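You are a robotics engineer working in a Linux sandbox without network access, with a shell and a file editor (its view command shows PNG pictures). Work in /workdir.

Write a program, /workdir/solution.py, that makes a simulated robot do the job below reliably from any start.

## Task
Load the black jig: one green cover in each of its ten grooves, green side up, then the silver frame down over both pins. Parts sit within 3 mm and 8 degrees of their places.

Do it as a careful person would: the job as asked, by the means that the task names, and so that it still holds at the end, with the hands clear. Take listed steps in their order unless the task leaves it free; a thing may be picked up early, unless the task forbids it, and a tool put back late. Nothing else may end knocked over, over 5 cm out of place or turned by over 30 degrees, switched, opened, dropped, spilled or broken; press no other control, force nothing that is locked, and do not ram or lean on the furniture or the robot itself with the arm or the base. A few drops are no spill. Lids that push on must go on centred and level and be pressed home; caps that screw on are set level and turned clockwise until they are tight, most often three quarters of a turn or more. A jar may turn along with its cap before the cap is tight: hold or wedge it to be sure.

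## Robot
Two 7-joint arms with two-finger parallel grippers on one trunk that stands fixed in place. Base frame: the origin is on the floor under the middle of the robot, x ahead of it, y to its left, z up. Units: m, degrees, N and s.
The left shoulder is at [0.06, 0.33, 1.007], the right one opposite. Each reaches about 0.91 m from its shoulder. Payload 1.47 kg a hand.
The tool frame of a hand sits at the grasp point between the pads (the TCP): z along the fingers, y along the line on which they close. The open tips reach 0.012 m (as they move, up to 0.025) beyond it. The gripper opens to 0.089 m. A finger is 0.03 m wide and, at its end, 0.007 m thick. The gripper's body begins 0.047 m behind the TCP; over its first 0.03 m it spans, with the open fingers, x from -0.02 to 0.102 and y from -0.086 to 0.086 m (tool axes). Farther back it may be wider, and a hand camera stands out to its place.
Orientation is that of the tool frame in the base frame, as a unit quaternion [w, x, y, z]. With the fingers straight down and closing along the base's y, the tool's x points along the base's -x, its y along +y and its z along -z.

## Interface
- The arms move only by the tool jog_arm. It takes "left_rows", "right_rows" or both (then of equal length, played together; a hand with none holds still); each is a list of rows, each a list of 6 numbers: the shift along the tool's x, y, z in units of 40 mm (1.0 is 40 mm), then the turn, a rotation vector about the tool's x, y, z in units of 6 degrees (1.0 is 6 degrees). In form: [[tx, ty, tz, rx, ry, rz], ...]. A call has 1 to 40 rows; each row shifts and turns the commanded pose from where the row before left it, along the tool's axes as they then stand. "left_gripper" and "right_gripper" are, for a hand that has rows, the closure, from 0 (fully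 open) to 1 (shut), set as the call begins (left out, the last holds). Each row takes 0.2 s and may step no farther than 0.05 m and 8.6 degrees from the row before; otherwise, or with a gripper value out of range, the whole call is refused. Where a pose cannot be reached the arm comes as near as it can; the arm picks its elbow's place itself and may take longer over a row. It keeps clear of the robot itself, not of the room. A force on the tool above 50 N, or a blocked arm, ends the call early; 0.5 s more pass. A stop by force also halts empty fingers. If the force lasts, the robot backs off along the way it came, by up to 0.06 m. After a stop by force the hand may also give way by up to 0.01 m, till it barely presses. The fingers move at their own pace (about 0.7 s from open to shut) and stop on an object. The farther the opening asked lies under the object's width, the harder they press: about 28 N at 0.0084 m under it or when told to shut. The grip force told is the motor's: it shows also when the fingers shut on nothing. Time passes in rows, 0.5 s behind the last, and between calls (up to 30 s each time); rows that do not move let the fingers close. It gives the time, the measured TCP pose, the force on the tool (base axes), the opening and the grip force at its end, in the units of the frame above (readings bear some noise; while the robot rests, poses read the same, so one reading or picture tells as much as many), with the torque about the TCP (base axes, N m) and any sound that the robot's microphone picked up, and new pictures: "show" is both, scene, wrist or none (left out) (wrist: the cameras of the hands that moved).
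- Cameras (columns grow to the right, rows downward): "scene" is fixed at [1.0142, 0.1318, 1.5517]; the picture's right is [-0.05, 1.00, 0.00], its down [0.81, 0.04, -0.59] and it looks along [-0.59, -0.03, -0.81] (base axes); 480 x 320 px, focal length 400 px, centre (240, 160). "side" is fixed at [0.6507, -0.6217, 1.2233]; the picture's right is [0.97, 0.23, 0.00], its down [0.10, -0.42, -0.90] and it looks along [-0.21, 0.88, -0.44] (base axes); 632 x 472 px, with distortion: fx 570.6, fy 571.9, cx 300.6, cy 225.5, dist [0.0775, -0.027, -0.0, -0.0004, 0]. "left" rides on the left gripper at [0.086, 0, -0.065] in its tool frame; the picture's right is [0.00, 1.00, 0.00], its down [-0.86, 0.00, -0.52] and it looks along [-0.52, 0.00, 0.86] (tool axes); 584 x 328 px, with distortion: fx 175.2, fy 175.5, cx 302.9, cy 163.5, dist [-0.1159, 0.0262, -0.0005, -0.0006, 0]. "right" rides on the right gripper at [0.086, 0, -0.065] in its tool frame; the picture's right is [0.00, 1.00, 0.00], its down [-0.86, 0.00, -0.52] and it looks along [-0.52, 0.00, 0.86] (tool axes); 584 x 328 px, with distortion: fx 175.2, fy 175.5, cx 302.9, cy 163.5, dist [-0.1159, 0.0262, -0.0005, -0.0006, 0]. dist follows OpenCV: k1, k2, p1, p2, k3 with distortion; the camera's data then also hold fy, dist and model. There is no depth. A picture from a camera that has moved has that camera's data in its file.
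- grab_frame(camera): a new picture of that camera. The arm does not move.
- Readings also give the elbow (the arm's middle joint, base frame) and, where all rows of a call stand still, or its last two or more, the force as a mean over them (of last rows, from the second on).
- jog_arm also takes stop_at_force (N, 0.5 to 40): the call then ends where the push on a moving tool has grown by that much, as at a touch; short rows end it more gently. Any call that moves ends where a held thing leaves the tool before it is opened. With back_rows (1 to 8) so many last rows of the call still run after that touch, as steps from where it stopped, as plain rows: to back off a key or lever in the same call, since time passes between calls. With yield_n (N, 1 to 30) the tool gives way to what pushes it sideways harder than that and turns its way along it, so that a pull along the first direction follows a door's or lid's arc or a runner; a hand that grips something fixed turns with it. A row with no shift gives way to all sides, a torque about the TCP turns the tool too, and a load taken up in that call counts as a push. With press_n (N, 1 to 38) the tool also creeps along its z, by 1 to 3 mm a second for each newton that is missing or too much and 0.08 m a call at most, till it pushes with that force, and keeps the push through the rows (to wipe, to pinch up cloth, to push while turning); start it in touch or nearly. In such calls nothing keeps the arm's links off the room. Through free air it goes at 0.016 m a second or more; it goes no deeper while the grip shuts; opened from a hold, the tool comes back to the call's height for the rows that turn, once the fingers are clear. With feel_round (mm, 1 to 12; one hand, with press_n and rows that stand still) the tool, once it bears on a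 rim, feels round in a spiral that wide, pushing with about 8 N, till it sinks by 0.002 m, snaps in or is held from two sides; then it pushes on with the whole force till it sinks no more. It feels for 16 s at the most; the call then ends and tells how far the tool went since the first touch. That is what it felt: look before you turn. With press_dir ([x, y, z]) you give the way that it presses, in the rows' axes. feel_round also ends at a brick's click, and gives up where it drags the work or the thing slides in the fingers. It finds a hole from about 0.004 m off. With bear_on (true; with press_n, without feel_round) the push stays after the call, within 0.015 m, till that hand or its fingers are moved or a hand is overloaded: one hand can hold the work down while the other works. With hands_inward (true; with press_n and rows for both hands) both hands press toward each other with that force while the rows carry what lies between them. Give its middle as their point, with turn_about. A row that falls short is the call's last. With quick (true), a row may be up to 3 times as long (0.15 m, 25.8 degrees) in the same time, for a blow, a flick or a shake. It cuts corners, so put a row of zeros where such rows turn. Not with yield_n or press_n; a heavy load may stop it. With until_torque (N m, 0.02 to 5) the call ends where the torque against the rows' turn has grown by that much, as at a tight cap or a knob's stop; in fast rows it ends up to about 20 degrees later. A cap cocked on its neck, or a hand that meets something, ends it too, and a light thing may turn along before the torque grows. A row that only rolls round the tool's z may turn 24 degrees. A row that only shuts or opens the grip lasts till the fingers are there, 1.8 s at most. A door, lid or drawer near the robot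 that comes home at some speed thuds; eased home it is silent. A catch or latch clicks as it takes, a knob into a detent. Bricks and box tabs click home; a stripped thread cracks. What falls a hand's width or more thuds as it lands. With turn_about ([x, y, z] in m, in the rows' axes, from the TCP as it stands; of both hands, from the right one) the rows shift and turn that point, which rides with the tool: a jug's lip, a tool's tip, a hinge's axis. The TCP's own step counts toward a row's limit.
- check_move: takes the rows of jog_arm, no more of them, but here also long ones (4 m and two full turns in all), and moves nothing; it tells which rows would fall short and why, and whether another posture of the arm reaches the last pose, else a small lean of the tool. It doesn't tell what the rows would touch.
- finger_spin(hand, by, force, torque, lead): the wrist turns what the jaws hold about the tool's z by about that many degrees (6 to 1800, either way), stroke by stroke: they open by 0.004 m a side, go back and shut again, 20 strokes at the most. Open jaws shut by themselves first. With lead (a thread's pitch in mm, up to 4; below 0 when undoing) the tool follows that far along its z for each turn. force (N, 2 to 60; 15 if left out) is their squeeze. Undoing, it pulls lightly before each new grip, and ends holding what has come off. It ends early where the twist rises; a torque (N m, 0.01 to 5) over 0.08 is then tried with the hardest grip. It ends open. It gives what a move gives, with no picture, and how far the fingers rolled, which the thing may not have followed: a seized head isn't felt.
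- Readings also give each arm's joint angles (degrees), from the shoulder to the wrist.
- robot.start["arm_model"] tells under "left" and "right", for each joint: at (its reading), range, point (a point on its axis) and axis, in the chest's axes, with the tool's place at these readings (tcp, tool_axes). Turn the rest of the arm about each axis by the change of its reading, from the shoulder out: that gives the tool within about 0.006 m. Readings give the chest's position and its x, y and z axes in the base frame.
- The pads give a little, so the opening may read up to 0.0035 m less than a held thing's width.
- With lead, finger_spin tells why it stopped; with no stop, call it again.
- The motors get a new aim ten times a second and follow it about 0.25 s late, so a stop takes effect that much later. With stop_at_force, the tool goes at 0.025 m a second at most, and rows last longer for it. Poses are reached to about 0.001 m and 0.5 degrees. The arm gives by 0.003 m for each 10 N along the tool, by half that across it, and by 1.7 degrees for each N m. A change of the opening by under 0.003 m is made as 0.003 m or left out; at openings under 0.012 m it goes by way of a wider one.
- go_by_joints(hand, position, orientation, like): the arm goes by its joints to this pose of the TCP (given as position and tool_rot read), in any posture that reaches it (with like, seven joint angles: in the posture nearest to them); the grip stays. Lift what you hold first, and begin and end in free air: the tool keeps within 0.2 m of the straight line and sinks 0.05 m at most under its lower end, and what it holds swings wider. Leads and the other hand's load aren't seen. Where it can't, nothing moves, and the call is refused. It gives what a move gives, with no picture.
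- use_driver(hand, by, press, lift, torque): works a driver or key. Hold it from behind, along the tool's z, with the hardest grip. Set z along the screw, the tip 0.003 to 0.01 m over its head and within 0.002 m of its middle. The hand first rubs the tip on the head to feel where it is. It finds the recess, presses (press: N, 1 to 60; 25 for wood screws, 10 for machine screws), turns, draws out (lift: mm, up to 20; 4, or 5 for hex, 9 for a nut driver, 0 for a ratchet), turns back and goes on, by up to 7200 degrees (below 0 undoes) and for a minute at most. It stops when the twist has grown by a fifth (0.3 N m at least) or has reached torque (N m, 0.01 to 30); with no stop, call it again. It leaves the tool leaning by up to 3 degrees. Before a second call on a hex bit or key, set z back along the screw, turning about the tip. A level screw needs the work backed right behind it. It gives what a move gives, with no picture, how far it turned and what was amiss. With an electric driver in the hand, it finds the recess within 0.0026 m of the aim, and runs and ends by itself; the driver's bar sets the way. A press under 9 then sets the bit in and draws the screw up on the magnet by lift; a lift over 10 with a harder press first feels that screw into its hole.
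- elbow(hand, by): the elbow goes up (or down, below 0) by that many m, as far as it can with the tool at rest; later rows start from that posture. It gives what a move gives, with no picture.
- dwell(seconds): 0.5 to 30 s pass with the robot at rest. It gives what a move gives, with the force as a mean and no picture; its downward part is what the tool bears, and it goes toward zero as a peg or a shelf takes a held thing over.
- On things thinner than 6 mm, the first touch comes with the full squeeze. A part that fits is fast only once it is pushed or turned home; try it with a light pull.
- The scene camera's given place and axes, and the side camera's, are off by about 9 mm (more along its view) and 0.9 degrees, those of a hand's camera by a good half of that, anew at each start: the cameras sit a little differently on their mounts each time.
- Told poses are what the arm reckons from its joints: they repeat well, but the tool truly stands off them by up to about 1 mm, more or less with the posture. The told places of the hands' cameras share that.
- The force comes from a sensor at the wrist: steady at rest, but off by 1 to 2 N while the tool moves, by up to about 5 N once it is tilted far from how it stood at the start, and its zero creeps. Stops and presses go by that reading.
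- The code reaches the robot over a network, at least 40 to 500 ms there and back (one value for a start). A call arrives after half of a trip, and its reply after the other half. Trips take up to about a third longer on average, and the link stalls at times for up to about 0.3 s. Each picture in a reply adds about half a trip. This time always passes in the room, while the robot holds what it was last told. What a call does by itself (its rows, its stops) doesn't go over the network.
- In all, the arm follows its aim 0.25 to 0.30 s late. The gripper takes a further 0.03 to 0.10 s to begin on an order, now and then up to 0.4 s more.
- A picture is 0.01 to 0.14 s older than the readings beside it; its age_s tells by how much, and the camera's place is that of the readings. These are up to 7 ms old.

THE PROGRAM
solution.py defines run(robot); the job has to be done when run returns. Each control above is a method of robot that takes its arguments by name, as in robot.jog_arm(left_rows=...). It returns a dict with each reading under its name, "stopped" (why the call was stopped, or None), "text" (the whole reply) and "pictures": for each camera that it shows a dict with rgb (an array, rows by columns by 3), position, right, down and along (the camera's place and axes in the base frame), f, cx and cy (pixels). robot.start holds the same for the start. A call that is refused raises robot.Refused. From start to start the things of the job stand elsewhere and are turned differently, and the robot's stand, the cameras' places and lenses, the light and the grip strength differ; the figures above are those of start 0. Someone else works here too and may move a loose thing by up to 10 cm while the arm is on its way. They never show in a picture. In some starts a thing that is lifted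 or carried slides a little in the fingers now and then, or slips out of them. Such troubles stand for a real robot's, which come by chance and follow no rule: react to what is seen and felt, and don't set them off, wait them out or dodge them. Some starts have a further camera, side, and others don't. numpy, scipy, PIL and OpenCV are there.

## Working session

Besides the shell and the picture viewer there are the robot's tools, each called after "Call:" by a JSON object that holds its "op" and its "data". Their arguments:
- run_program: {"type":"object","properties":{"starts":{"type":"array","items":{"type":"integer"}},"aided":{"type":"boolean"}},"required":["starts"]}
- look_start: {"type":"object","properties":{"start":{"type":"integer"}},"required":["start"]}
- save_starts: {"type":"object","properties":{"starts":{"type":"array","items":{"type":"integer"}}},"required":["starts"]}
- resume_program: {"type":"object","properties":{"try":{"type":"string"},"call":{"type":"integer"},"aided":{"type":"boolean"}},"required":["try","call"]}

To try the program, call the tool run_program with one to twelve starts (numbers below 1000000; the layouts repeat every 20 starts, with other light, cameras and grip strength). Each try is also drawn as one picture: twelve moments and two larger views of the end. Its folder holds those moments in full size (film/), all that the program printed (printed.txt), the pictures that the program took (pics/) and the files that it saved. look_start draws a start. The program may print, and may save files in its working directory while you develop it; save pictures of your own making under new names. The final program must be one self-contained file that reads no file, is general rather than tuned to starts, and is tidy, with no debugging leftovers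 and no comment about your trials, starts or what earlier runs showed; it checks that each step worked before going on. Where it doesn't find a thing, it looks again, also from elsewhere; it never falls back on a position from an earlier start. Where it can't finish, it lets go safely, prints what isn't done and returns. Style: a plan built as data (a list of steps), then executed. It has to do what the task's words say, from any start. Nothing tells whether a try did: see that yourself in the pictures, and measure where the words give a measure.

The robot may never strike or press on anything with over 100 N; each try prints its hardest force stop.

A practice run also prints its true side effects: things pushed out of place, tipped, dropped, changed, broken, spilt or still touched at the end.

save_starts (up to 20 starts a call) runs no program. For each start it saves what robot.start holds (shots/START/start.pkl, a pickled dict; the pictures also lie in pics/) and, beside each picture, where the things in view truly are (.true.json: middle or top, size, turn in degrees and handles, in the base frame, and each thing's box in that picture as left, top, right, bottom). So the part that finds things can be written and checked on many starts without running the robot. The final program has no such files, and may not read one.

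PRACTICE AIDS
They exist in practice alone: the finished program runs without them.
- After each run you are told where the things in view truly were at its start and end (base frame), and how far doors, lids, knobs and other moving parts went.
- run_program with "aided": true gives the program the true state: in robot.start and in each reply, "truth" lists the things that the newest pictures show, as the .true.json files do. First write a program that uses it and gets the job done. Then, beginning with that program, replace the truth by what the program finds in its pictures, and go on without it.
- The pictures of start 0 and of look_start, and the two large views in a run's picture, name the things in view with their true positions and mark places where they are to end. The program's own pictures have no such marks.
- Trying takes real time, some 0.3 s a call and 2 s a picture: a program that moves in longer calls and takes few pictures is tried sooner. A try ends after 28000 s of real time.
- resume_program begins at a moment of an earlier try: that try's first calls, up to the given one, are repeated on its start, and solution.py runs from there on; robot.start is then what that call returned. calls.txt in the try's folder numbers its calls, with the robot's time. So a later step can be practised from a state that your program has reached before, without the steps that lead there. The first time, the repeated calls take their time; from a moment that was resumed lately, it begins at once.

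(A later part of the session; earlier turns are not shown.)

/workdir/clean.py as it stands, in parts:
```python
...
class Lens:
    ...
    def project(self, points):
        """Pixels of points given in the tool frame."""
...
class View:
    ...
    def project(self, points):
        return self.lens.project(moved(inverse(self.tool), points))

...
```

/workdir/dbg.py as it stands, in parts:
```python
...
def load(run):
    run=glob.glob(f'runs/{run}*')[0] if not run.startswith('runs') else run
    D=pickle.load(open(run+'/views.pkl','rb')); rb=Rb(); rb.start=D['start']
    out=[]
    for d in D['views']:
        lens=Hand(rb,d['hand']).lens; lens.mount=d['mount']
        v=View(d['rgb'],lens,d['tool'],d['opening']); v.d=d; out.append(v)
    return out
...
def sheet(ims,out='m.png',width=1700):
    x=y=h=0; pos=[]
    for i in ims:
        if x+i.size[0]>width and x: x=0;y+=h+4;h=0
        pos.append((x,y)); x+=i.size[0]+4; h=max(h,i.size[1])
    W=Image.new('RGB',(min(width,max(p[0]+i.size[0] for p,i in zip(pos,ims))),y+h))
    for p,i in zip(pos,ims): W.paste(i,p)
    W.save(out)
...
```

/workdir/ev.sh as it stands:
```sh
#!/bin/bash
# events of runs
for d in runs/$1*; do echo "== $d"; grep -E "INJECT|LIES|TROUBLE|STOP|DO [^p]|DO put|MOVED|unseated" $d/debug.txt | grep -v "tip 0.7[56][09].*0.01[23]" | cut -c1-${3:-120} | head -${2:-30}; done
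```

Call:
{"op": "run_program", "data": {"starts": [43,44,45,46,47,48]}}

```text
start 43: the program ran to its end; ended at 564 s after 297 calls; force stops 0; side effects: none; picture: runs/019_start43/film.png
truly, at the start (base frame, m): black grooved jig middle [0.75, 0.23, 0.777], turned -90.0 degrees; green cover middle [0.635, 0.32, 0.774], turned 5.0 degrees; green cover middle [0.637, 0.28, 0.774], turned 7.0 degrees; green cover middle [0.64, 0.24, 0.774], turned 7.0 degrees; green cover middle [0.644, 0.199, 0.774], turned 4.0 degrees; green cover middle [0.646, 0.159, 0.774], turned 2.0 degrees; green cover middle [0.651, 0.119, 0.774], turned 4.0 degrees; green cover middle [0.653, 0.079, 0.774], turned 7.0 degrees; green cover middle [0.656, 0.041, 0.774], turned 4.0 degrees; green cover middle [0.659, 0.0, 0.774], turned 3.0 degrees; green cover middle [0.663, -0.04, 0.774], turned 2.0 degrees; hold-down frame middle [0.766, -0.036, 0.764], turned 95.0 degrees; ribbed cover rest middle [0.649, 0.14, 0.766], turned -86.0 degrees
truly, at the end (base frame, m): black grooved jig middle [0.75, 0.23, 0.777], turned -90.0 degrees; green cover middle [0.75, 0.296, 0.776], turned 0.0 degrees; green cover middle [0.75, 0.282, 0.776], turned 0.0 degrees; green cover middle [0.75, 0.267, 0.776], turned 0.0 degrees; green cover middle [0.75, 0.252, 0.776], turned 0.0 degrees; green cover middle [0.75, 0.237, 0.776], turned 0.0 degrees; green cover middle [0.75, 0.223, 0.776], turned -1.0 degrees; green cover middle [0.751, 0.208, 0.776], turned 0.0 degrees; green cover middle [0.75, 0.193, 0.776], turned 0.0 degrees; green cover middle [0.75, 0.178, 0.776], turned 0.0 degrees; green cover middle [0.751, 0.163, 0.776], turned 1.0 degrees; hold-down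 frame middle [0.749, 0.23, 0.782], turned 90.0 degrees
truly, parts that move: press lever turns from 0 (shut) to 80 (open) degrees: -0 at the start, -0 to -0 on the way, -0 at the end; press ram slides from 0 (shut) to 28 (open) mm: 0 at the start, 0 to 0 on the way, 0 at the end; roller wheel turns from 0 (shut) to 360 (open) degrees: 0.4 at the start, 0.4 to 0.4 on the way, 0.4 at the end; plus-one key slides from 0 (shut) to 2 (open) mm: -0 at the start, -0 to -0 on the way, -0 at the end; clear key slides from 0 (shut) to 2 (open) mm: -0 at the start, -0 to -0 on the way, -0 at the end
Done: ten covers are seated and the frame is down over both pins.

start 44: the program ran to its end; ended at 551 s after 323 calls; force stops 0; side effects: none; picture: runs/019_start44/film.png
truly, at the start (base frame, m): black grooved jig middle [0.65, 0.08, 0.777], turned -90.0 degrees; green cover middle [0.559, 0.117, 0.774], turned -1.0 degrees; green cover middle [0.557, 0.077, 0.774], turned 1.0 degrees; green cover middle [0.556, 0.037, 0.774], turned 1.0 degrees; green cover middle [0.556, -0.004, 0.774], turned -1.0 degrees; green cover middle [0.555, -0.044, 0.774], turned -3.0 degrees; green cover middle [0.556, -0.085, 0.774], turned -1.0 degrees; green cover middle [0.554, -0.125, 0.774], turned 2.0 degrees; green cover middle [0.553, -0.163, 0.774], turned -1.0 degrees; green cover middle [0.553, -0.204, 0.774], turned -3.0 degrees; green cover middle [0.553, -0.245, 0.774], turned -3.0 degrees; hold-down frame middle [0.676, -0.148, 0.764], turned -115.0 degrees; ribbed cover rest middle [0.555, -0.064, 0.766], turned -91.0 degrees
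truly, at the end (base frame, m): black grooved jig middle [0.65, 0.08, 0.777], turned -90.0 degrees; green cover middle [0.651, 0.146, 0.776], turned 0.0 degrees; green cover middle [0.65, 0.131, 0.776], turned 0.0 degrees; green cover middle [0.65, 0.117, 0.776], turned 0.0 degrees; green cover middle [0.65, 0.102, 0.776], turned 0.0 degrees; green cover middle [0.651, 0.087, 0.776], turned 0.0 degrees; green cover middle [0.65, 0.073, 0.776], turned 0.0 degrees; green cover middle [0.65, 0.058, 0.776], turned 0.0 degrees; green cover middle [0.65, 0.043, 0.776], turned 1.0 degrees; green cover middle [0.65, 0.028, 0.776], turned 1.0 degrees; green cover middle [0.651, 0.013, 0.776], turned 0.0 degrees; hold-down frame middle [0.65, 0.08, 0.782], turned -90.0 degrees
truly, parts that move: roller wheel turns from 0 (shut) to 360 (open) degrees: 0.4 at the start, 0.4 to 0.4 on the way, 0.4 at the end; press ram slides from 0 (shut) to 28 (open) mm: 0 at the start, 0 to 0 on the way, 0 at the end; press lever turns from 0 (shut) to 80 (open) degrees: -0 at the start, -0 to -0 on the way, -0 at the end; clear key slides from 0 (shut) to 2 (open) mm: -0 at the start, -0 to -0 on the way, -0 at the end; plus-one key slides from 0 (shut) to 2 (open) mm: -0 at the start, -0 to -0 on the way, -0 at the end
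Done: ten covers are seated and the frame is down over both pins.

start 45: the program ran to its end; ended at 524 s after 300 calls; force stops 0; side effects: none; picture: runs/019_start45/film.png
truly, at the start (base frame, m): black grooved jig middle [0.678, 0.104, 0.777], turned -91.0 degrees; green cover middle [0.577, 0.111, 0.774], turned -1.0 degrees; green cover middle [0.575, 0.071, 0.774], turned 1.0 degrees; green cover middle [0.574, 0.031, 0.774], turned 2.0 degrees; green cover middle [0.574, -0.01, 0.774], turned -1.0 degrees; green cover middle [0.573, -0.05, 0.774], turned -3.0 degrees; green cover middle [0.573, -0.09, 0.774], turned -1.0 degrees; green cover middle [0.572, -0.13, 0.774], turned 2.0 degrees; green cover middle [0.571, -0.169, 0.774], turned -1.0 degrees; green cover middle [0.571, -0.209, 0.774], turned -3.0 degrees; green cover middle [0.571, -0.25, 0.774], turned -3.0 degrees; hold-down frame middle [0.703, -0.158, 0.764], turned 86.0 degrees; ribbed cover rest middle [0.573, -0.07, 0.766], turned -91.0 degrees; hand roller middle [0.76, 0.062, 0.772], turned -90.0 degrees; plastic cover middle [0.748, 0.28, 0.776], turned -90.0 degrees; plastic cover middle [0.763, 0.28, 0.776], turned -90.0 degrees
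truly, at the end (base frame, m): black grooved jig middle [0.678, 0.104, 0.777], turned -91.0 degrees; green cover middle [0.679, 0.171, 0.776], turned -1.0 degrees; green cover middle [0.679, 0.156, 0.776], turned 0.0 degrees; green cover middle [0.678, 0.141, 0.776], turned -1.0 degrees; green cover middle [0.678, 0.127, 0.776], turned -1.0 degrees; green cover middle [0.677, 0.112, 0.776], turned 0.0 degrees; green cover middle [0.679, 0.096, 0.776], turned 0.0 degrees; green cover middle [0.677, 0.082, 0.776], turned 0.0 degrees; green cover middle [0.678, 0.067, 0.776], turned -1.0 degrees; green cover middle [0.678, 0.052, 0.776], turned 0.0 degrees; green cover middle [0.678, 0.037, 0.776], turned 0.0 degrees; hold-down frame middle [0.678, 0.105, 0.782], turned 89.0 degrees
truly, parts that move: roller wheel turns from 0 (shut) to 360 (open) degrees: 0.4 at the start, 0.4 to 0.4 on the way, 0.4 at the end; press ram slides from 0 (shut) to 28 (open) mm: 0 at the start, 0 to 0 on the way, 0 at the end; press lever turns from 0 (shut) to 80 (open) degrees: -0 at the start, -0 to -0 on the way, -0 at the end; plus-one key slides from 0 (shut) to 2 (open) mm: -0 at the start, -0 to -0 on the way, -0 at the end; clear key slides from 0 (shut) to 2 (open) mm: -0 at the start, -0 to -0 on the way, -0 at the end; top small drawer unit drawer slides from 0 (shut) to 315 (open) mm: 0 at the start, 0 to 0 on the way, 0 at the end
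Done: ten covers are seated and the frame is down over both pins.

start 46: the program ran to its end; ended at 515 s after 301 calls; force stops 0; side effects: none; picture: runs/019_start46/film.png
truly, at the start (base frame, m): black grooved jig middle [0.75, 0.18, 0.777], turned -90.0 degrees; green cover middle [0.629, 0.281, 0.774], turned -2.0 degrees; green cover middle [0.626, 0.241, 0.774], turned 0.0 degrees; green cover middle [0.624, 0.201, 0.774], turned 0.0 degrees; green cover middle [0.623, 0.16, 0.774], turned -2.0 degrees; green cover middle [0.621, 0.12, 0.774], turned -5.0 degrees; green cover middle [0.621, 0.08, 0.774], turned -2.0 degrees; green cover middle [0.619, 0.04, 0.774], turned 0.0 degrees; green cover middle [0.618, 0.001, 0.774], turned -3.0 degrees; green cover middle [0.616, -0.039, 0.774], turned -4.0 degrees; green cover middle [0.615, -0.08, 0.774], turned -5.0 degrees; hold-down frame middle [0.745, -0.042, 0.764], turned -110.0 degrees; ribbed cover rest middle [0.621, 0.1, 0.766], turned -92.0 degrees
truly, at the end (base frame, m): black grooved jig middle [0.75, 0.18, 0.777], turned -90.0 degrees; green cover middle [0.751, 0.247, 0.776], turned 0.0 degrees; green cover middle [0.75, 0.232, 0.776], turned 0.0 degrees; green cover middle [0.751, 0.217, 0.776], turned 0.0 degrees; green cover middle [0.75, 0.202, 0.776], turned 0.0 degrees; green cover middle [0.751, 0.187, 0.776], turned 0.0 degrees; green cover middle [0.751, 0.173, 0.776], turned 0.0 degrees; green cover middle [0.75, 0.158, 0.776], turned -1.0 degrees; green cover middle [0.749, 0.143, 0.776], turned 0.0 degrees; green cover middle [0.75, 0.128, 0.776], turned -1.0 degrees; green cover middle [0.75, 0.113, 0.776], turned 0.0 degrees; hold-down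 frame middle [0.751, 0.18, 0.782], turned -90.0 degrees
truly, parts that move: press lever turns from 0 (shut) to 80 (open) degrees: -0 at the start, -0 to -0 on the way, -0 at the end; roller wheel turns from 0 (shut) to 360 (open) degrees: 0.4 at the start, 0.4 to 0.4 on the way, 0.4 at the end; press ram slides from 0 (shut) to 28 (open) mm: 0 at the start, 0 to 0 on the way, 0 at the end; plus-one key slides from 0 (shut) to 2 (open) mm: -0 at the start, -0 to -0 on the way, -0 at the end; clear key slides from 0 (shut) to 2 (open) mm: -0 at the start, -0 to -0 on the way, -0 at the end; top small drawer unit drawer slides from 0 (shut) to 315 (open) mm: 0 at the start, 0 to 0 on the way, 0 at the end
Done: ten covers are seated and the frame is down over both pins.

start 47: the program ran to its end; ended at 586 s after 318 calls; force stops 0; side effects: none; picture: runs/019_start47/film.png
truly, at the start (base frame, m): black grooved jig middle [0.65, 0.03, 0.777], turned -90.0 degrees; green cover middle [0.524, 0.075, 0.774], turned 5.0 degrees; green cover middle [0.525, 0.035, 0.774], turned 7.0 degrees; green cover middle [0.528, -0.005, 0.774], turned 7.0 degrees; green cover middle [0.532, -0.046, 0.774], turned 4.0 degrees; green cover middle [0.534, -0.086, 0.774], turned 2.0 degrees; green cover middle [0.539, -0.126, 0.774], turned 4.0 degrees; green cover middle [0.541, -0.166, 0.774], turned 7.0 degrees; green cover middle [0.544, -0.205, 0.774], turned 4.0 degrees; green cover middle [0.547, -0.245, 0.774], turned 2.0 degrees; green cover middle [0.551, -0.286, 0.774], turned 2.0 degrees; hold-down frame middle [0.696, -0.224, 0.764], turned -80.0 degrees; ribbed cover rest middle [0.537, -0.106, 0.766], turned -86.0 degrees; plastic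 cover middle [0.748, 0.28, 0.776], turned -90.0 degrees; press lever middle [0.859, -0.22, 1.078], turned to -0.0 degrees (shut 0.0, open 80.0); hand roller middle [0.76, 0.062, 0.772], turned -90.0 degrees
truly, at the end (base frame, m): black grooved jig middle [0.65, 0.03, 0.777], turned -90.0 degrees; green cover middle [0.651, 0.096, 0.776], turned 0.0 degrees; green cover middle [0.65, 0.082, 0.776], turned 1.0 degrees; green cover middle [0.651, 0.067, 0.776], turned 0.0 degrees; green cover middle [0.651, 0.052, 0.776], turned 0.0 degrees; green cover middle [0.65, 0.037, 0.776], turned 1.0 degrees; green cover middle [0.65, 0.022, 0.776], turned 0.0 degrees; green cover middle [0.651, 0.008, 0.776], turned 0.0 degrees; green cover middle [0.65, -0.007, 0.776], turned 0.0 degrees; green cover middle [0.651, -0.022, 0.776], turned 0.0 degrees; green cover middle [0.651, -0.037, 0.776], turned 0.0 degrees; hold-down frame middle [0.65, 0.03, 0.782], turned 90.0 degrees
truly, parts that move: press lever turns from 0 (shut) to 80 (open) degrees: -0 at the start, -0 to -0 on the way, -0 at the end; roller wheel turns from 0 (shut) to 360 (open) degrees: 0.4 at the start, 0.4 to 0.4 on the way, 0.4 at the end; press ram slides from 0 (shut) to 28 (open) mm: 0 at the start, 0 to 0 on the way, 0 at the end; clear key slides from 0 (shut) to 2 (open) mm: -0 at the start, -0 to -0 on the way, -0 at the end; plus-one key slides from 0 (shut) to 2 (open) mm: -0 at the start, -0 to -0 on the way, -0 at the end
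Done: ten covers are seated and the frame is down over both pins.

start 48: the program ran to its end; ended at 618 s after 328 calls; force stops 0; side effects: none; picture: runs/019_start48/film.png
truly, at the start (base frame, m): black grooved jig middle [0.6, 0.23, 0.777], turned -90.0 degrees; green cover middle [0.492, 0.326, 0.774], turned -1.0 degrees; green cover middle [0.489, 0.286, 0.774], turned 1.0 degrees; green cover middle [0.488, 0.246, 0.774], turned 1.0 degrees; green cover middle [0.488, 0.205, 0.774], turned -2.0 degrees; green cover middle [0.486, 0.165, 0.774], turned -4.0 degrees; green cover middle [0.487, 0.124, 0.774], turned -2.0 degrees; green cover middle [0.485, 0.084, 0.774], turned 1.0 degrees; green cover middle [0.484, 0.046, 0.774], turned -2.0 degrees; green cover middle [0.483, 0.005, 0.774], turned -3.0 degrees; green cover middle [0.483, -0.035, 0.774], turned -4.0 degrees; hold-down frame middle [0.597, 0.016, 0.764], turned -90.0 degrees; press lever middle [0.809, -0.02, 1.078], turned to -0.0 degrees (shut 0.0, open 80.0); ribbed cover rest middle [0.487, 0.145, 0.766], turned -92.0 degrees; press ram middle [0.82, 0.02, 0.875], slid to 0.0 (shut 0.0, open 0.028)
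truly, at the end (base frame, m): black grooved jig middle [0.6, 0.23, 0.777], turned -90.0 degrees; green cover middle [0.601, 0.297, 0.776], turned 0.0 degrees; green cover middle [0.601, 0.282, 0.776], turned -1.0 degrees; green cover middle [0.6, 0.267, 0.776], turned 0.0 degrees; green cover middle [0.6, 0.252, 0.776], turned 1.0 degrees; green cover middle [0.601, 0.237, 0.776], turned 0.0 degrees; green cover middle [0.601, 0.223, 0.776], turned 1.0 degrees; green cover middle [0.601, 0.208, 0.776], turned 0.0 degrees; green cover middle [0.6, 0.193, 0.776], turned 0.0 degrees; green cover middle [0.6, 0.178, 0.776], turned -1.0 degrees; green cover middle [0.6, 0.163, 0.776], turned 0.0 degrees; hold-down frame middle [0.6, 0.23, 0.782], turned -90.0 degrees; plastic cover middle [0.698, 0.48, 0.776], turned -90.0 degrees; plastic cover middle [0.713, 0.48, 0.776], turned -90.0 degrees; plastic cover middle [0.699, 0.644, 0.776], turned -94.0 degrees; plastic cover middle [0.728, 0.48, 0.776], turned -90.0 degrees
truly, parts that move: press lever turns from 0 (shut) to 80 (open) degrees: -0 at the start, -0 to -0 on the way, -0 at the end; press ram slides from 0 (shut) to 28 (open) mm: 0 at the start, 0 to 0 on the way, 0 at the end; roller wheel turns from 0 (shut) to 360 (open) degrees: 0.4 at the start, 0.4 to 0.4 on the way, 0.4 at the end; clear key slides from 0 (shut) to 2 (open) mm: -0 at the start, -0 to -0 on the way, -0 at the end; plus-one key slides from 0 (shut) to 2 (open) mm: -0 at the start, -0 to -0 on the way, -0 at the end
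Done: ten covers are seated and the frame is down over both pins.
```

View /workdir/runs/019_start44/film.png

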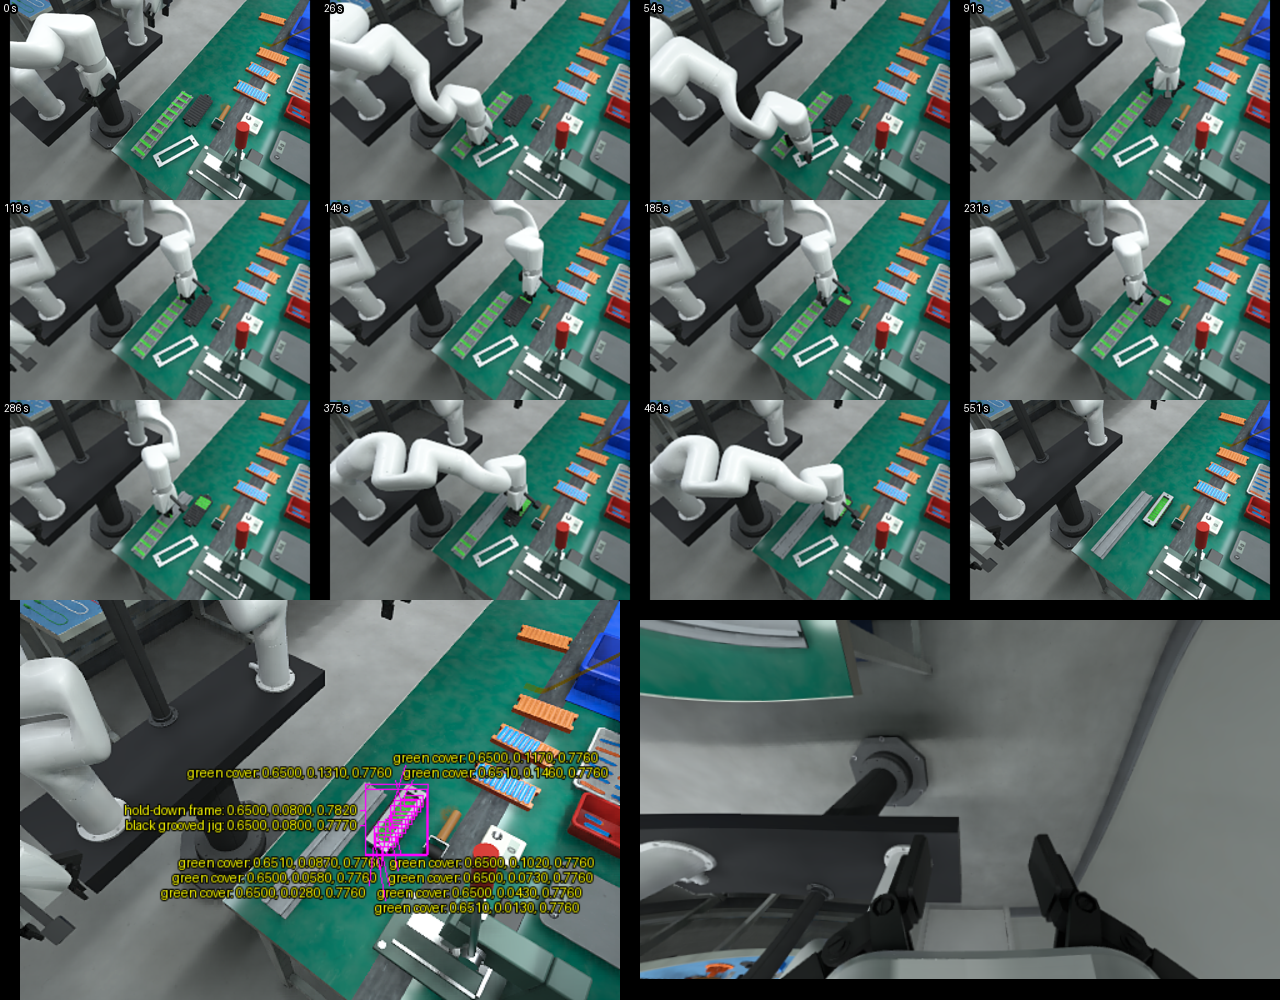

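```bash
cd /workdir; ./ev.sh 019 12 140; ./ev.sh 018_start37 45 130
```

```text
== runs/019_start43
== runs/019_start44
[176s c93]    groove [0.65, 0.131] unseated 
[185s c98]    groove [0.651, 0.131] unseated 
[185s c98] DO tidy_jig
[187s c100]    groove [0.65, 0.131] unseated 
[187s c100] DO rub_cover [0.65, 0.132, 0.773] 
[199s c104] STOP left [0.6535, 0.1319, 0.8055] tip 0.7781 [0.1, -0.5, 0.9] 0.0 stopped in row 13 (left hand): the force on the tool changed 
== runs/019_start45
== runs/019_start46
== runs/019_start47
[445s c253] DO examine cover [0.555, -0.284, 0.772]
[567s c310] STOP right [0.6499, 0.0307, 0.8023] tip 0.7802 [0.0, -0.5, 0.7] 0.0559 stopped in row 24 (right hand): the force on the tool cha
== runs/019_start48
[302s c149] DO examine cover [0.487, 0.166, 0.772]
[602s c321] STOP left [0.6004, 0.2304, 0.8022] tip 0.78 [0.3, -0.2, 0.1] 0.056 stopped in row 24 (left hand): the force on the tool changed 
== runs/018_start37
[325s c154] INJECT cover [0.558, 0.213, 0.829]
[330s c157]    LIES [0.554, 0.211, 0.77] 5.0 16
[330s c157] TROUBLE injected drop
[363s c169] DO examine cover [0.553, 0.209, 0.772]
[589s c285] INJECT cover [0.568, 0.061, 0.832]
[595s c288]    LIES [0.571, 0.048, 0.762] 94.0 0
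[595s c288] TROUBLE injected drop
[627s c301] STOP left [0.5737, 0.0297, 0.7881] tip 0.7601 [-0.2, -0.4, 0.3] 0.0237 stopped in row 16 (left hand): the force on the
[713s c339] INJECT frame [0.613, 0.14, 0.828]
[716s c340] MOVED hold-down frame [-1.0, 5.0, -32.0, 1.0]
[719s c342]    LIES [0.612, 0.146, 0.775] -78.0 24
[719s c342] TROUBLE injected drop
[721s c343] DO frame_has_landed
[729s c346] DO examine frame [0.613, 0.148, 0.768]
[760s c357] DO examine frame [0.614, 0.147, 0.771]
[792s c367] STOP left [0.6035, 0.1424, 0.7956] tip 0.7768 [-0.2, 0.2, 0.3] 0.072 stopped in row 26 (left hand): the force on the t
[792s c367] TROUBLE the fingers met something on their way to the frame
[794s c368] DO frame_has_landed
[805s c372] DO examine frame [0.612, 0.145, 0.775]
[843s c385] DO examine frame [0.614, 0.147, 0.771]
[876s c395] STOP left [0.6064, 0.1195, 0.7961] tip 0.7773 [-0.1, -0.6, 0.2] 0.072 stopped in row 26 (left hand): the force on the 
[876s c395] TROUBLE the fingers met something on their way to the frame
[877s c396] DO frame_has_landed
[887s c400] DO examine frame [0.613, 0.147, 0.772]
[924s c413] DO examine frame [0.614, 0.147, 0.771]
[957s c423] STOP left [0.6003, 0.169, 0.7938] tip 0.7771 [0.0, 0.0, 0.6] 0.072 stopped in row 26 (left hand): the force on the too
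[957s c423] TROUBLE the fingers met something on their way to the frame
[959s c424] DO frame_has_landed
[966s c427] DO examine frame [0.614, 0.146, 0.768]
[998s c438] DO examine frame [0.614, 0.147, 0.771]
[1032s c448] STOP left [0.6032, 0.144, 0.7958] tip 0.7769 [-0.6, -0.3, 0.5] 0.072 stopped in row 26 (left hand): the force on the 
[1032s c448] TROUBLE the fingers met something on their way to the frame
[1034s c449] DO frame_has_landed
[1052s c455] DO examine frame [0.614, 0.148, 0.77]
[1086s c467] DO examine frame [0.614, 0.147, 0.771]
[1119s c477] STOP left [0.609, 0.1174, 0.7955] tip 0.7766 [-0.4, -0.4, 0.2] 0.072 stopped in row 26 (left hand): the force on the 
[1119s c477] TROUBLE the fingers met something on their way to the frame
[1120s c478] DO frame_has_landed
[1131s c482] DO examine frame [0.614, 0.148, 0.77]
[1168s c495] DO examine frame [0.614, 0.147, 0.77]
[1206s c509] MOVED hold-down frame [2.0, 0.0, 1.0, 0.0]
[1209s c510] DO put_down [0.674, -0.025, 0.76]
[1216s c513] TROUBLE the left hand did not get where it was sent
[1221s c514] MOVED hold-down frame [1.0, 0.0, -44.0, 0.0]
[1226s c516] DO frame_has_landed
```

```bash
cd /workdir; grep -n -B14 -A14 "DO rub_cover" runs/019_start44/debug.txt | cut -c1-200; sed -n 100,110p runs/019_start44/calls.txt | cut -c1-260
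```

```text
40-[166s c86]    fit follow_jig jig v 23 [0.6501, 0.0796, 0.76] 89.9 tilt 0.0 moved [0.03, -0.06, 0.0, -0.0, 0.0, -0.03] s0.75 v1.00 
41-[171s c89] look 24 left sight_load [0.654, 0.131, 0.808] yaw -0 lean 13 w 0.0133 F 16.2 [22.0, 34.0, -2.0, 102.0, -5.0, 33.0, 23.0] elbow [0.25, 0.26, 1.22]
42-[171s c89]    fit sight_load cover v 24 [0.6502, 0.1312, 0.7817] -0.6 tilt 0.2 moved [-0.01, 0.05, 0.02, 0.0, 0.07, -0.13] s0.89 v0.68 
43-[171s c89]    fit jig_stays jig v 24 [0.6501, 0.0794, 0.76] 89.8 tilt 0.0 moved [-0.16, 0.05, 0.0, 0.0, 0.0, -0.06] s0.66 v0.71 
44-[176s c93] look 25 left load_groove [0.654, 0.131, 0.833] yaw 0 lean 12 w 0.0177 F 0.1 [21.0, 31.0, -2.0, 101.0, -5.0, 37.0, 23.0] elbow [0.24, 0.26, 1.23]
45-[176s c93]    groove [0.65, 0.131] unseated 
46-[181s c96] look 26 left look_at [0.538, 0.139, 0.95] yaw 0 lean 24 w 0.0884 F 0.1 [29.0, -3.0, -5.0, 132.0, -20.0, 31.0, 39.0] elbow [0.09, 0.32, 1.3]
47-[185s c98] look 27 left look_at [0.596, 0.08, 0.825] yaw -0 lean 18 w 0.0884 F 0.0 [29.0, 25.0, -3.0, 115.0, -16.0, 25.0, 40.0] elbow [0.21, 0.25, 1.25]
48-[185s c98]    fit follow_jig jig v 27 [0.6506, 0.0794, 0.76] 90.0 tilt 0.0 moved [-0.55, -0.52, 0.0, 0.0, 0.0, 0.12] s0.77 v1.00 
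49-[185s c98]    groove [0.651, 0.131] unseated 
50-[185s c98] DO tidy_jig
51-[187s c100] look 28 left look_at [0.596, 0.08, 0.825] yaw -0 lean 18 w 0.0884 F 0.1 [29.0, 25.0, -3.0, 115.0, -16.0, 25.0, 40.0] elbow [0.21, 0.25, 1.25]
52-[187s c100]    fit follow_jig jig v 28 [0.6502, 0.0797, 0.76] 89.9 tilt 0.0 moved [0.22, 0.39, 0.0, -0.0, 0.0, -0.02] s0.73 v1.00 
53-[187s c100]    groove [0.65, 0.131] unseated 
54:[187s c100] DO rub_cover [0.65, 0.132, 0.773] 
55-[199s c104] STOP left [0.6535, 0.1319, 0.8055] tip 0.7781 [0.1, -0.5, 0.9] 0.0 stopped in row 13 (left hand): the force on the tool changed by as much as was asked; the commanded pose now lies on t
56-[208s c109] look 29 left look_at [0.538, 0.14, 0.95] yaw -0 lean 24 w 0.0887 F 0.1 [24.0, -3.0, -0.0, 132.0, -19.0, 31.0, 38.0] elbow [0.09, 0.32, 1.3]
57-[212s c111] look 30 left look_at [0.596, 0.08, 0.825] yaw 0 lean 18 w 0.0887 F 0.0 [26.0, 25.0, 1.0, 115.0, -19.0, 26.0, 42.0] elbow [0.21, 0.26, 1.25]
58-[212s c111]    fit follow_jig jig v 30 [0.6501, 0.0799, 0.76] 89.9 tilt 0.0 moved [0.08, 0.07, -0.0, 0.0, 0.0, 0.15] s0.77 v1.00 
59-[212s c111] DO pick cover  [0.557, 0.037, 0.772] 
60-[218s c114] look 31 left sight [0.56, 0.036, 0.83] yaw 2 lean 12 w 0.0236 F 0.1 [28.0, 25.0, 4.0, 111.0, -14.0, 35.0, 45.0] elbow [0.21, 0.25, 1.25]
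61-[218s c114]    fit sight cover v 31 [0.556, 0.0373, 0.772] 1.1 tilt 0.0 moved [-0.52, -0.0, 0.0, -0.0, 0.0, -0.04] s0.88 v1.00 
62-[233s c125] look 32 left sight_load [0.584, 0.117, 0.83] yaw -0 lean 12 w 0.0133 F 16.9 [19.0, 22.0, 4.0, 116.0, -12.0, 32.0, 32.0] elbow [0.21, 0.27, 1.26]
63-[233s c125]    fit sight_load cover v 32 [0.5806, 0.117, 0.8036] -0.2 tilt 0.3 moved [0.34, 0.33, 0.38, 0.0, 0.26, -0.2] s0.87 v0.57 
64-[233s c125]    fit follow_jig jig v 32 [0.65, 0.0796, 0.76] 90.0 tilt 0.0 moved [-0.29, 0.16, 0.0, -0.0, 0.0, 0.05] s0.75 v1.00 
65-[238s c128] look 33 left sight_load [0.652, 0.116, 0.807] yaw 0 lean 12 w 0.0133 F 16.7 [18.0, 34.0, 3.0, 100.0, -11.0, 35.0, 29.0] elbow [0.26, 0.26, 1.22]
66-[238s c128]    fit sight_load cover v 33 [0.6495, 0.1163, 0.7814] -0.4 tilt 0.5 moved [-0.01, -0.01, 0.04, -0.0, 0.11, -0.26] s0.75 v0.60 
67-[238s c128]    fit jig_stays jig v 33 [0.65, 0.0797, 0.76] 89.9 tilt 0.0 moved [0.05, -0.03, 0.0, 0.0, 0.0, -0.11] s0.68 v0.67 
68-[247s c136] look 34 left load_groove [0.652, 0.116, 0.833] yaw 0 lean 12 w 0.0177 F 0.1 [18.0, 32.0, 4.0, 100.0, -10.0, 37.0, 29.0] elbow [0.25, 0.27, 1.23]
100 187.3 s jog_arm
101 192.6 s jog_arm
102 194.0 s jog_arm
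103 196.0 s jog_arm
104 199.2 s jog_arm
105 201.7 s jog_arm
106 203.1 s jog_arm
107 205.2 s jog_arm
108 207.1 s jog_arm
109 207.9 s jog_arm
110 210.8 s jog_arm
```

```bash
cd /workdir; cat > t9.py <<'E'
from dbg import *
V=load('019_start44')
ims=[]
for n in (24,25,27,30):
    v=V[n]; p=v.project(np.array([0.65,0.135,0.777])); x,y=p.astype(int)
    c=v.d['rgb'][max(0,y-55):y+55,max(0,x-50):x+50]
    ims.append(Image.fromarray(cv2.resize(c,None,fx=4,fy=4,interpolation=cv2.INTER_CUBIC)))
sheet(ims)
E
python t9.py
```

```text
(no output)
```

View /workdir/m.png

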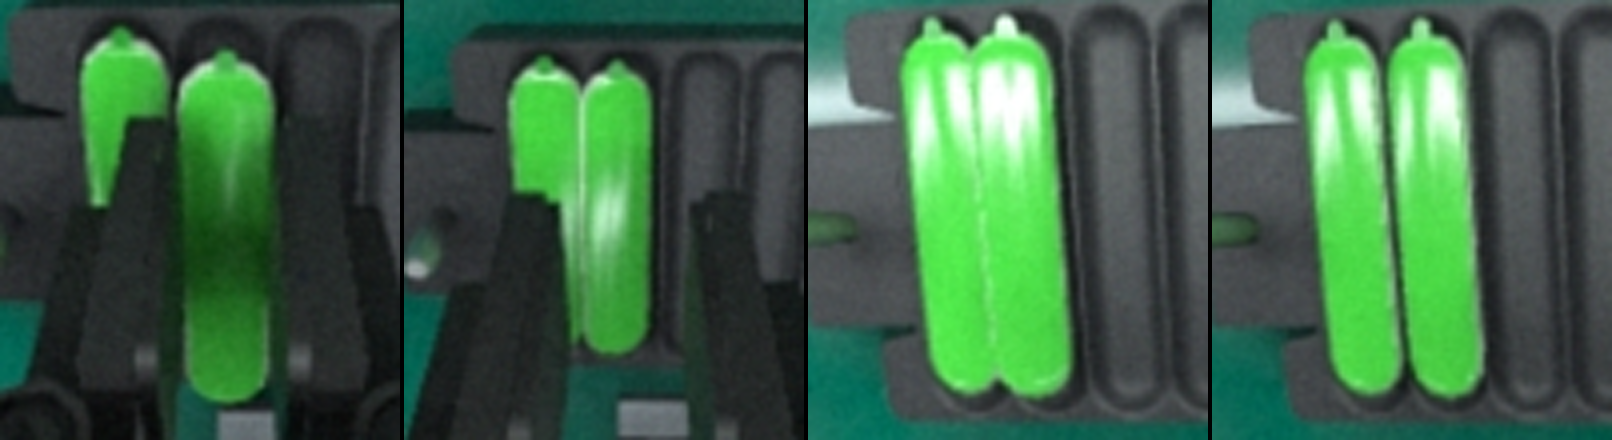

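```bash
cd /workdir; grep -n -A22 "c495\] DO examine" runs/018_start37/debug.txt | cut -c1-210; echo; grep -n -A32 "INJECT" runs/018_start39/debug.txt | cut -c1-200 | head -50
```

```text
284:[1168s c495] DO examine frame [0.614, 0.147, 0.77]
285-[1174s c498] look 127 left look_at [0.614, 0.145, 0.826] yaw -83 lean 14 w 0.0888 F 0.0 [138.0, -59.0, -108.0, 102.0, -53.0, 57.0, -37.0] elbow [0.29, 0.47, 1.14]
286-[1179s c500] look 128 left look_at [0.59, 0.153, 0.828] yaw -13 lean 20 w 0.0888 F 0.0 [142.0, -34.0, -122.0, 122.0, -61.0, 31.0, 48.0] elbow [0.24, 0.41, 1.23]
287-[1184s c502] look 129 left look_at [0.616, 0.147, 0.826] yaw 47 lean 14 w 0.0888 F 0.1 [162.0, -39.0, -132.0, 101.0, -52.0, 58.0, 101.0] elbow [0.27, 0.36, 1.21]
288-[1184s c502] TRI frame 2 [0.0, 0.0, 0.0] [0.0, 0.0, -0.0] misfit 0.28 [0.614, 0.1472, 0.7713] -78.0 tilt 24.7 err [2.0, 1.2, 11.3] -0.0 tilt 24
289-[1206s c509] MOVED hold-down frame [2.0, 0.0, 1.0, 0.0]
290-[1209s c510] DO put_down [0.674, -0.025, 0.76]
291-[1216s c513] TROUBLE the left hand did not get where it was sent
292-[1221s c514] MOVED hold-down frame [1.0, 0.0, -44.0, 0.0]
293-[1226s c516] RECOVER
294-[1226s c516] DO frame_has_landed
295-[1232s c519] look 130 left look_at [0.457, 0.28, 0.949] yaw 0 lean 24 w 0.0883 F 0.0 [92.0, -84.0, -61.0, 148.0, -83.0, 89.0, 63.0] elbow [0.12, 0.62, 1.06]
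296-[1232s c519] DO examine frame [0.671, -0.015, 0.761]
297-[1243s c522] look 131 right look_at [0.672, -0.015, 0.824] yaw -38 lean 14 w 0.0888 F 0.0 [-119.0, -61.0, 129.0, 70.0, 35.0, 60.0, 52.0] elbow [0.23, -0.11, 1.12]
298-[1248s c524] look 132 right look_at [0.65, -0.028, 0.825] yaw 32 lean 20 w 0.0888 F 0.0 [-127.0, -40.0, 150.0, 98.0, 38.0, 31.0, -30.0] elbow [0.21, -0.17, 1.2]
299-[1253s c526] look 133 right look_at [0.671, -0.014, 0.824] yaw 92 lean 14 w 0.0888 F 0.0 [-139.0, -52.0, 151.0, 69.0, 41.0, 63.0, -88.0] elbow [0.27, -0.18, 1.15]
300-[1253s c526] TRI frame 3 [0.0, -0.0, 0.0] [0.0, -0.0, 0.0] misfit 0.22 [0.6718, -0.0186, 0.7609] 121.1 tilt 0.3 err [0.8, -0.6, 0.9] 0.1 tilt 0
301-[1269s c530] look 134 left look_at [0.595, 0.232, 0.822] yaw 0 lean 18 w 0.0883 F 0.0 [119.0, -85.0, -86.0, 121.0, -100.0, 82.0, 62.0] elbow [0.25, 0.56, 1.03]
302-[1269s c530]    fit follow_jig jig v 134 [0.65, 0.2304, 0.76] 90.1 tilt 0.0 moved [-0.64, -0.91, 0.0, 0.0, 0.0, -0.09] s0.82 v1.00 err [0.0, 0.4, 0.0] 0.1 tilt 0
303-[1279s c533] look 135 left seat_frame [0.65, 0.23, 0.828] yaw -90 lean 10 w 0.0883 F 0.0 [134.0, -89.0, -83.0, 90.0, -81.0, 90.0, -45.0] elbow [0.3, 0.51, 1.02]
304-[1279s c533]    fit follow_jig jig v 135 [0.6506, 0.2308, 0.76] 90.1 tilt 0.0 moved [0.39, -0.58, 0.0, -0.0, 0.0, 0.05] s0.84 v1.00 err [0.6, 0.8, 0.0] 0.1 tilt 0
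305-[1279s c533] DO pick frame  [0.671, -0.015, 0.76] 
306-[1287s c537] TROUBLE the left hand did not get where it was sent

41:[185s c91] INJECT cover [0.637, 0.329, 0.829]
42-[189s c94] look 24 left _move2 [0.66, 0.326, 0.83] yaw -5 lean 12 w 0.0087 F 0.1 [16.0, 28.0, -17.0, 108.0, 16.0, 34.0, -16.0] elbow [0.24, 0.3, 1.24]
43-[189s c94]    LIES [0.633, 0.335, 0.78] -34.0 29
44-[189s c94] TROUBLE injected drop
45-[189s c94] RECOVER
46-[199s c99] look 25 right look_at [0.538, -0.1, 0.949] yaw 0 lean 24 w 0.0887 F 0.1 [-67.0, -44.0, 86.0, 124.0, 50.0, 45.0, -6.0] elbow [0.03, -0.13, 1.22]
47-[210s c103] look 26 left look_at [0.596, 0.279, 0.824] yaw -5 lean 18 w 0.0887 F 0.0 [19.0, 17.0, -13.0, 129.0, 10.0, 17.0, -7.0] elbow [0.19, 0.3, 1.27]
48-[210s c103]    fit follow_jig jig v 26 [0.6515, 0.2758, 0.76] 84.6 tilt 0.0 moved [3.16, -0.58, -0.0, 0.0, -0.0, -0.06] s0.70 v1.00 err [0.5, -0.2, -0.0] -0.4 tilt 0
49-[210s c103]    groove [0.656, 0.327] unseated err [-1.6, -14.6, -0.0] 0.6 tilt 0
50-[210s c103] DO tidy_jig
51-[212s c105] look 27 left look_at [0.597, 0.28, 0.825] yaw -5 lean 18 w 0.0887 F 0.1 [18.0, 17.0, -12.0, 129.0, 11.0, 17.0, -8.0] elbow [0.19, 0.3, 1.27]
52-[212s c105]    fit follow_jig jig v 27 [0.6514, 0.2755, 0.76] 84.7 tilt 0.0 moved [-0.34, 0.1, 0.0, 0.0, 0.0, 0.11] s0.75 v1.00 err [0.4, -0.5, -0.0] -0.3 tilt 0
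53-[212s c105]    groove [0.655, 0.312] unseated err [-3.2, -29.7, -0.0] 0.7 tilt 0
54-[212s c105]    groove [0.656, 0.327] unseated err [-1.8, -14.9, -0.0] 0.7 tilt 0
55-[212s c105] DO set_aside cover [0.632, 0.335, 0.773]
56-[219s c107] look 28 left look_at [0.458, 0.281, 0.95] yaw -0 lean 24 w 0.0887 F 0.0 [22.0, -28.0, -14.0, 154.0, -20.0, 30.0, 22.0] elbow [-0.02, 0.38, 1.29]
57-[219s c107] DO pick cover  [0.632, 0.335, 0.773] 
58-[225s c110] look 29 left sight [0.636, 0.332, 0.831] yaw -34 lean 8 w 0.0236 F 0.0 [23.0, 28.0, -27.0, 108.0, 26.0, 43.0, -53.0] elbow [0.24, 0.28, 1.24]
59-[225s c110] TROUBLE the cover is not where it was
60-[225s c110] RECOVER
61-[230s c113] look 30 left look_at [0.459, 0.28, 0.95] yaw 0 lean 24 w 0.0887 F 0.1 [23.0, -28.0, -16.0, 154.0, -22.0, 30.0, 24.0] elbow [-0.02, 0.38, 1.29]
62-[235s c115] look 31 left look_at [0.596, 0.279, 0.824] yaw -6 lean 18 w 0.0887 F 0.1 [25.0, 17.0, -19.0, 129.0, 17.0, 17.0, -13.0] elbow [0.19, 0.29, 1.27]
63-[235s c115]    fit follow_jig jig v 31 [0.6518, 0.2758, 0.76] 84.5 tilt 0.0 moved [0.88, -0.71, -0.0, -0.0, 0.0, -0.09] s0.77 v1.00 err [0.8, -0.2, -0.0] -0.5 tilt 0
64-[235s c115]    groove [0.657, 0.327] unseated err [-1.3, -14.7, -0.0] 0.5 tilt 0
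65-[235s c115] DO tidy_jig
66-[237s c117] look 32 left look_at [0.598, 0.28, 0.825] yaw -5 lean 18 w 0.0887 F 0.1 [26.0, 18.0, -20.0, 128.0, 16.0, 18.0, -11.0] elbow [0.19, 0.29, 1.27]
67-[237s c117]    fit follow_jig jig v 32 [0.6518, 0.2757, 0.76] 84.6 tilt 0.0 moved [-0.09, -0.05, 0.0, 0.0, 0.0, 0.02] s0.80 v1.00 err [0.8, -0.3, -0.0] -0.4 tilt 0
68-[237s c117]    groove [0.657, 0.327] unseated err [-1.3, -14.8, -0.0] 0.6 tilt 0
69-[237s c117] DO set_aside cover [0.633, 0.335, 0.774]
70-[244s c119] look 33 left look_at [0.597, 0.021, 0.951] yaw -0 lean 24 w 0.0887 F 0.0 [59.0, 18.0, -29.0, 106.0, -6.0, 37.0, 38.0] elbow [0.15, 0.23, 1.27]
71-[244s c119] DO pick cover  [0.633, 0.335, 0.774] 
72-[251s c122] look 34 left sight [0.651, 0.324, 0.83] yaw -34 lean 9 w 0.0236 F 0.0 [15.0, 28.0, -18.0, 106.0, 21.0, 41.0, -50.0] elbow [0.24, 0.3, 1.24]
73-[251s c122] TROUBLE the cover is not where it was
```

```bash
cd /workdir; python - <<'E'
import pickle,glob,numpy as np
np.set_printoptions(linewidth=200,suppress=True)
for r in sorted(glob.glob('runs/019*')):
    D=pickle.load(open(r+'/views.pkl','rb'))
    if r.endswith('43'): print(D['start']['arm_model']['left']['range'], D['start']['arm_model']['right']['range'])
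    print(r, D['start']['left_joint angles'], D['start']['right_joint angles'])
    for h in('left','right'):
        q=np.array([d['q'] for d in D['views'] if d['hand']==h]); print('  ',h,q.min(0).round(),q.max(0).round())
E
grep "look .* right" runs/019_start44/debug.txt | cut -c1-170 | awk 'NR<12 || NR%4==0'
```

```text
[[-175.0, 175.0], [-116.0, 118.0], [-175.0, 175.0], [-3.0, 181.0], [-175.0, 175.0], [-95.0, 178.0], [-175.0, 175.0]] [[-175.0, 175.0], [-116.0, 118.0], [-175.0, 175.0], [-3.0, 181.0], [-175.0, 175.0], [-95.0, 178.0], [-175.0, 175.0]]
runs/019_start43 [37.0, -35.8, -19.9, 126.3, -11.2, 87.8, -159.0] [28.8, 2.4, 6.9, 102.2, -0.3, 75.4, -144.3]
   left [-17.  -3.  -8.  62. -18.  20. -61.] [ 31.  55.  33. 132.  -1.  58.  73.]
   right [ -5.   0.  16.  57. -37.  31. -55.] [ 18.  66.  49. 127. -21.  66.  80.]
runs/019_start44 [61.3, -30.4, -23.5, 121.6, -11.7, 86.8, -138.6] [78.5, -34.7, -47.3, 126.8, -25.3, 79.4, -138.3]
   left [ -4.  -3. -15.  86. -23.  16. -63.] [ 37.  44.  30. 137.  -4.  49.  72.]
   right [-23.   0. -17.  55. -36.  15. -65.] [ 33.  61.  35. 130.   0.  64.  72.]
runs/019_start45 [39.9, -10.4, -12.9, 122.0, -2.4, 68.0, -151.9] [78.9, -35.6, -47.4, 126.6, -25.8, 80.3, -137.8]
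   left [-11.  -3.  -5.  74. -27.  17. -59.] [ 41.  48.  38. 137. -10.  52.  77.]
   right [-12.   0. -19.  43. -28.  17. -76.] [ 32.  67.  30. 127.   0.  62.  69.]
runs/019_start46 [68.7, -29.6, -40.9, 127.2, -19.3, 76.7, -143.7] [35.2, -10.6, 3.9, 109.6, 0.7, 81.0, -141.1]
   left [ -2.  -3. -22.  56. -21.  20. -67.] [ 44.  59.  19. 131.  12.  60.  66.]
   right [ -7.   0.  15.  56. -38.  28. -56.] [ 18.  66.  49. 127. -21.  66.  80.]
runs/019_start47 [39.4, -14.5, -14.1, 122.1, -3.8, 72.0, -153.1] [71.2, -31.1, -55.6, 125.8, -26.3, 74.6, -152.8]
   left [ -6.  -3.   0.  81. -32.  18. -57.] [ 30.  51.  42. 134. -14.  53.  78.]
   right [-59.   0. -18.  56. -38.  10. -66.] [ 27.  60.  62. 145.   0.  72.  92.]
runs/019_start48 [-40.0, -27.8, 24.1, 117.8, 11.0, 88.0, 161.3] [27.0, 5.8, 10.9, 89.0, -1.1, 85.3, -142.0]
   left [-15. -27. -30.  88. -22.   8. -89.] [ 47.  38.  22. 154.  25.  55.  87.]
   right [-66. -38.  19.  88. -39.  18. -48.] [ 22.  55.  87. 139.  44.  55.  88.]
[16s c4] look 0 right look_at [0.538, -0.1, 0.949] yaw 0 lean 24 w 0.0887 F 0.1 [32.0, 0.0, -3.0, 127.0, -21.0, 33.0, 44.0] elbow [0.11, -0.3, 1.3]
[35s c12] look 1 right look_at [0.558, -0.152, 0.825] yaw -0 lean 18 w 0.0887 F 0.1 [30.0, 15.0, -10.0, 130.0, -13.0, 18.0, 33.0] elbow [0.17, -0.27, 1.28]
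[38s c14] look 2 right look_at [0.603, -0.173, 0.89] yaw 16 lean 26 w 0.0887 F 0.0 [16.0, 11.0, -0.0, 128.0, 0.0, 15.0, -0.0] elbow [0.16, -0.3, 1.29]
[41s c16] look 3 right look_at [0.629, -0.138, 0.848] yaw -19 lean 8 w 0.0887 F 0.0 [27.0, 28.0, -8.0, 101.0, -2.0, 45.0, 40.0] elbow [0.23, -0.25, 1.24]
[44s c18] look 4 right look_at [0.674, -0.153, 0.824] yaw -49 lean 14 w 0.0887 F 0.0 [33.0, 39.0, -17.0, 90.0, -4.0, 48.0, 72.0] elbow [0.26, -0.22, 1.2]
[48s c20] look 5 right look_at [0.65, -0.162, 0.825] yaw 21 lean 20 w 0.0887 F 0.0 [7.0, 27.0, 9.0, 113.0, -4.0, 20.0, -3.0] elbow [0.24, -0.3, 1.24]
[52s c22] look 6 right look_at [0.673, -0.152, 0.824] yaw 81 lean 14 w 0.0887 F 0.1 [-10.0, 42.0, 29.0, 90.0, -8.0, 47.0, -65.0] elbow [0.29, -0.35, 1.2]
[54s c24] look 7 right look_at [0.643, -0.189, 0.848] yaw 51 lean 8 w 0.0887 F 0.0 [-5.0, 30.0, 20.0, 101.0, -7.0, 45.0, -34.0] elbow [0.25, -0.33, 1.24]
[315s c178] look 43 right sight [0.558, -0.086, 0.829] yaw -1 lean 12 w 0.0245 F 0.1 [2.0, 23.0, 27.0, 117.0, -28.0, 34.0, 49.0] elbow [0.22, -0.3, 1.26]
[331s c189] look 44 right sight_load [0.583, 0.072, 0.83] yaw 0 lean 12 w 0.0133 F 16.0 [19.0, 42.0, 27.0, 86.0, -33.0, 50.0, 59.0] elbow [0.27, -0.23, 1.19]
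[336s c192] look 45 right sight_load [0.652, 0.072, 0.807] yaw 0 lean 12 w 0.0133 F 16.2 [22.0, 55.0, 24.0, 67.0, -33.0, 54.0, 52.0] elbow [0.3, -0.21, 1.13]
[345s c200] look 46 right load_groove [0.652, 0.073, 0.833] yaw 0 lean 13 w 0.0177 F 0.0 [22.0, 53.0, 24.0, 66.0, -32.0, 57.0, 51.0] elbow [0.3, -0.21, 1.14]
[377s c222] look 50 right load_groove [0.653, 0.058, 0.833] yaw 0 lean 12 w 0.0177 F 0.0 [20.0, 51.0, 24.0, 70.0, -32.0, 55.0, 51.0] elbow [0.3, -0.22, 1.15]
[408s c243] look 54 right load_groove [0.653, 0.044, 0.833] yaw 0 lean 12 w 0.0177 F 0.1 [17.0, 50.0, 26.0, 73.0, -33.0, 54.0, 51.0] elbow [0.3, -0.23, 1.16]
[438s c263] look 58 right load_groove [0.653, 0.028, 0.833] yaw 0 lean 13 w 0.0177 F 0.0 [14.0, 48.0, 28.0, 77.0, -35.0, 52.0, 51.0] elbow [0.3, -0.25, 1.17]
[473s c287] look 62 right load_groove [0.669, 0.014, 0.833] yaw 0 lean 13 w 0.0177 F 0.0 [12.0, 49.0, 28.0, 75.0, -35.0, 53.0, 49.0] elbow [0.3, -0.25, 1.16]
[523s c309] look 68 right sight_load [0.651, 0.081, 0.829] yaw 91 lean 10 w 0.0559 F 24.0 [16.0, 61.0, 32.0, 55.0, -21.0, 64.0, -50.0] elbow [0.32, -0.22, 1.11]
```

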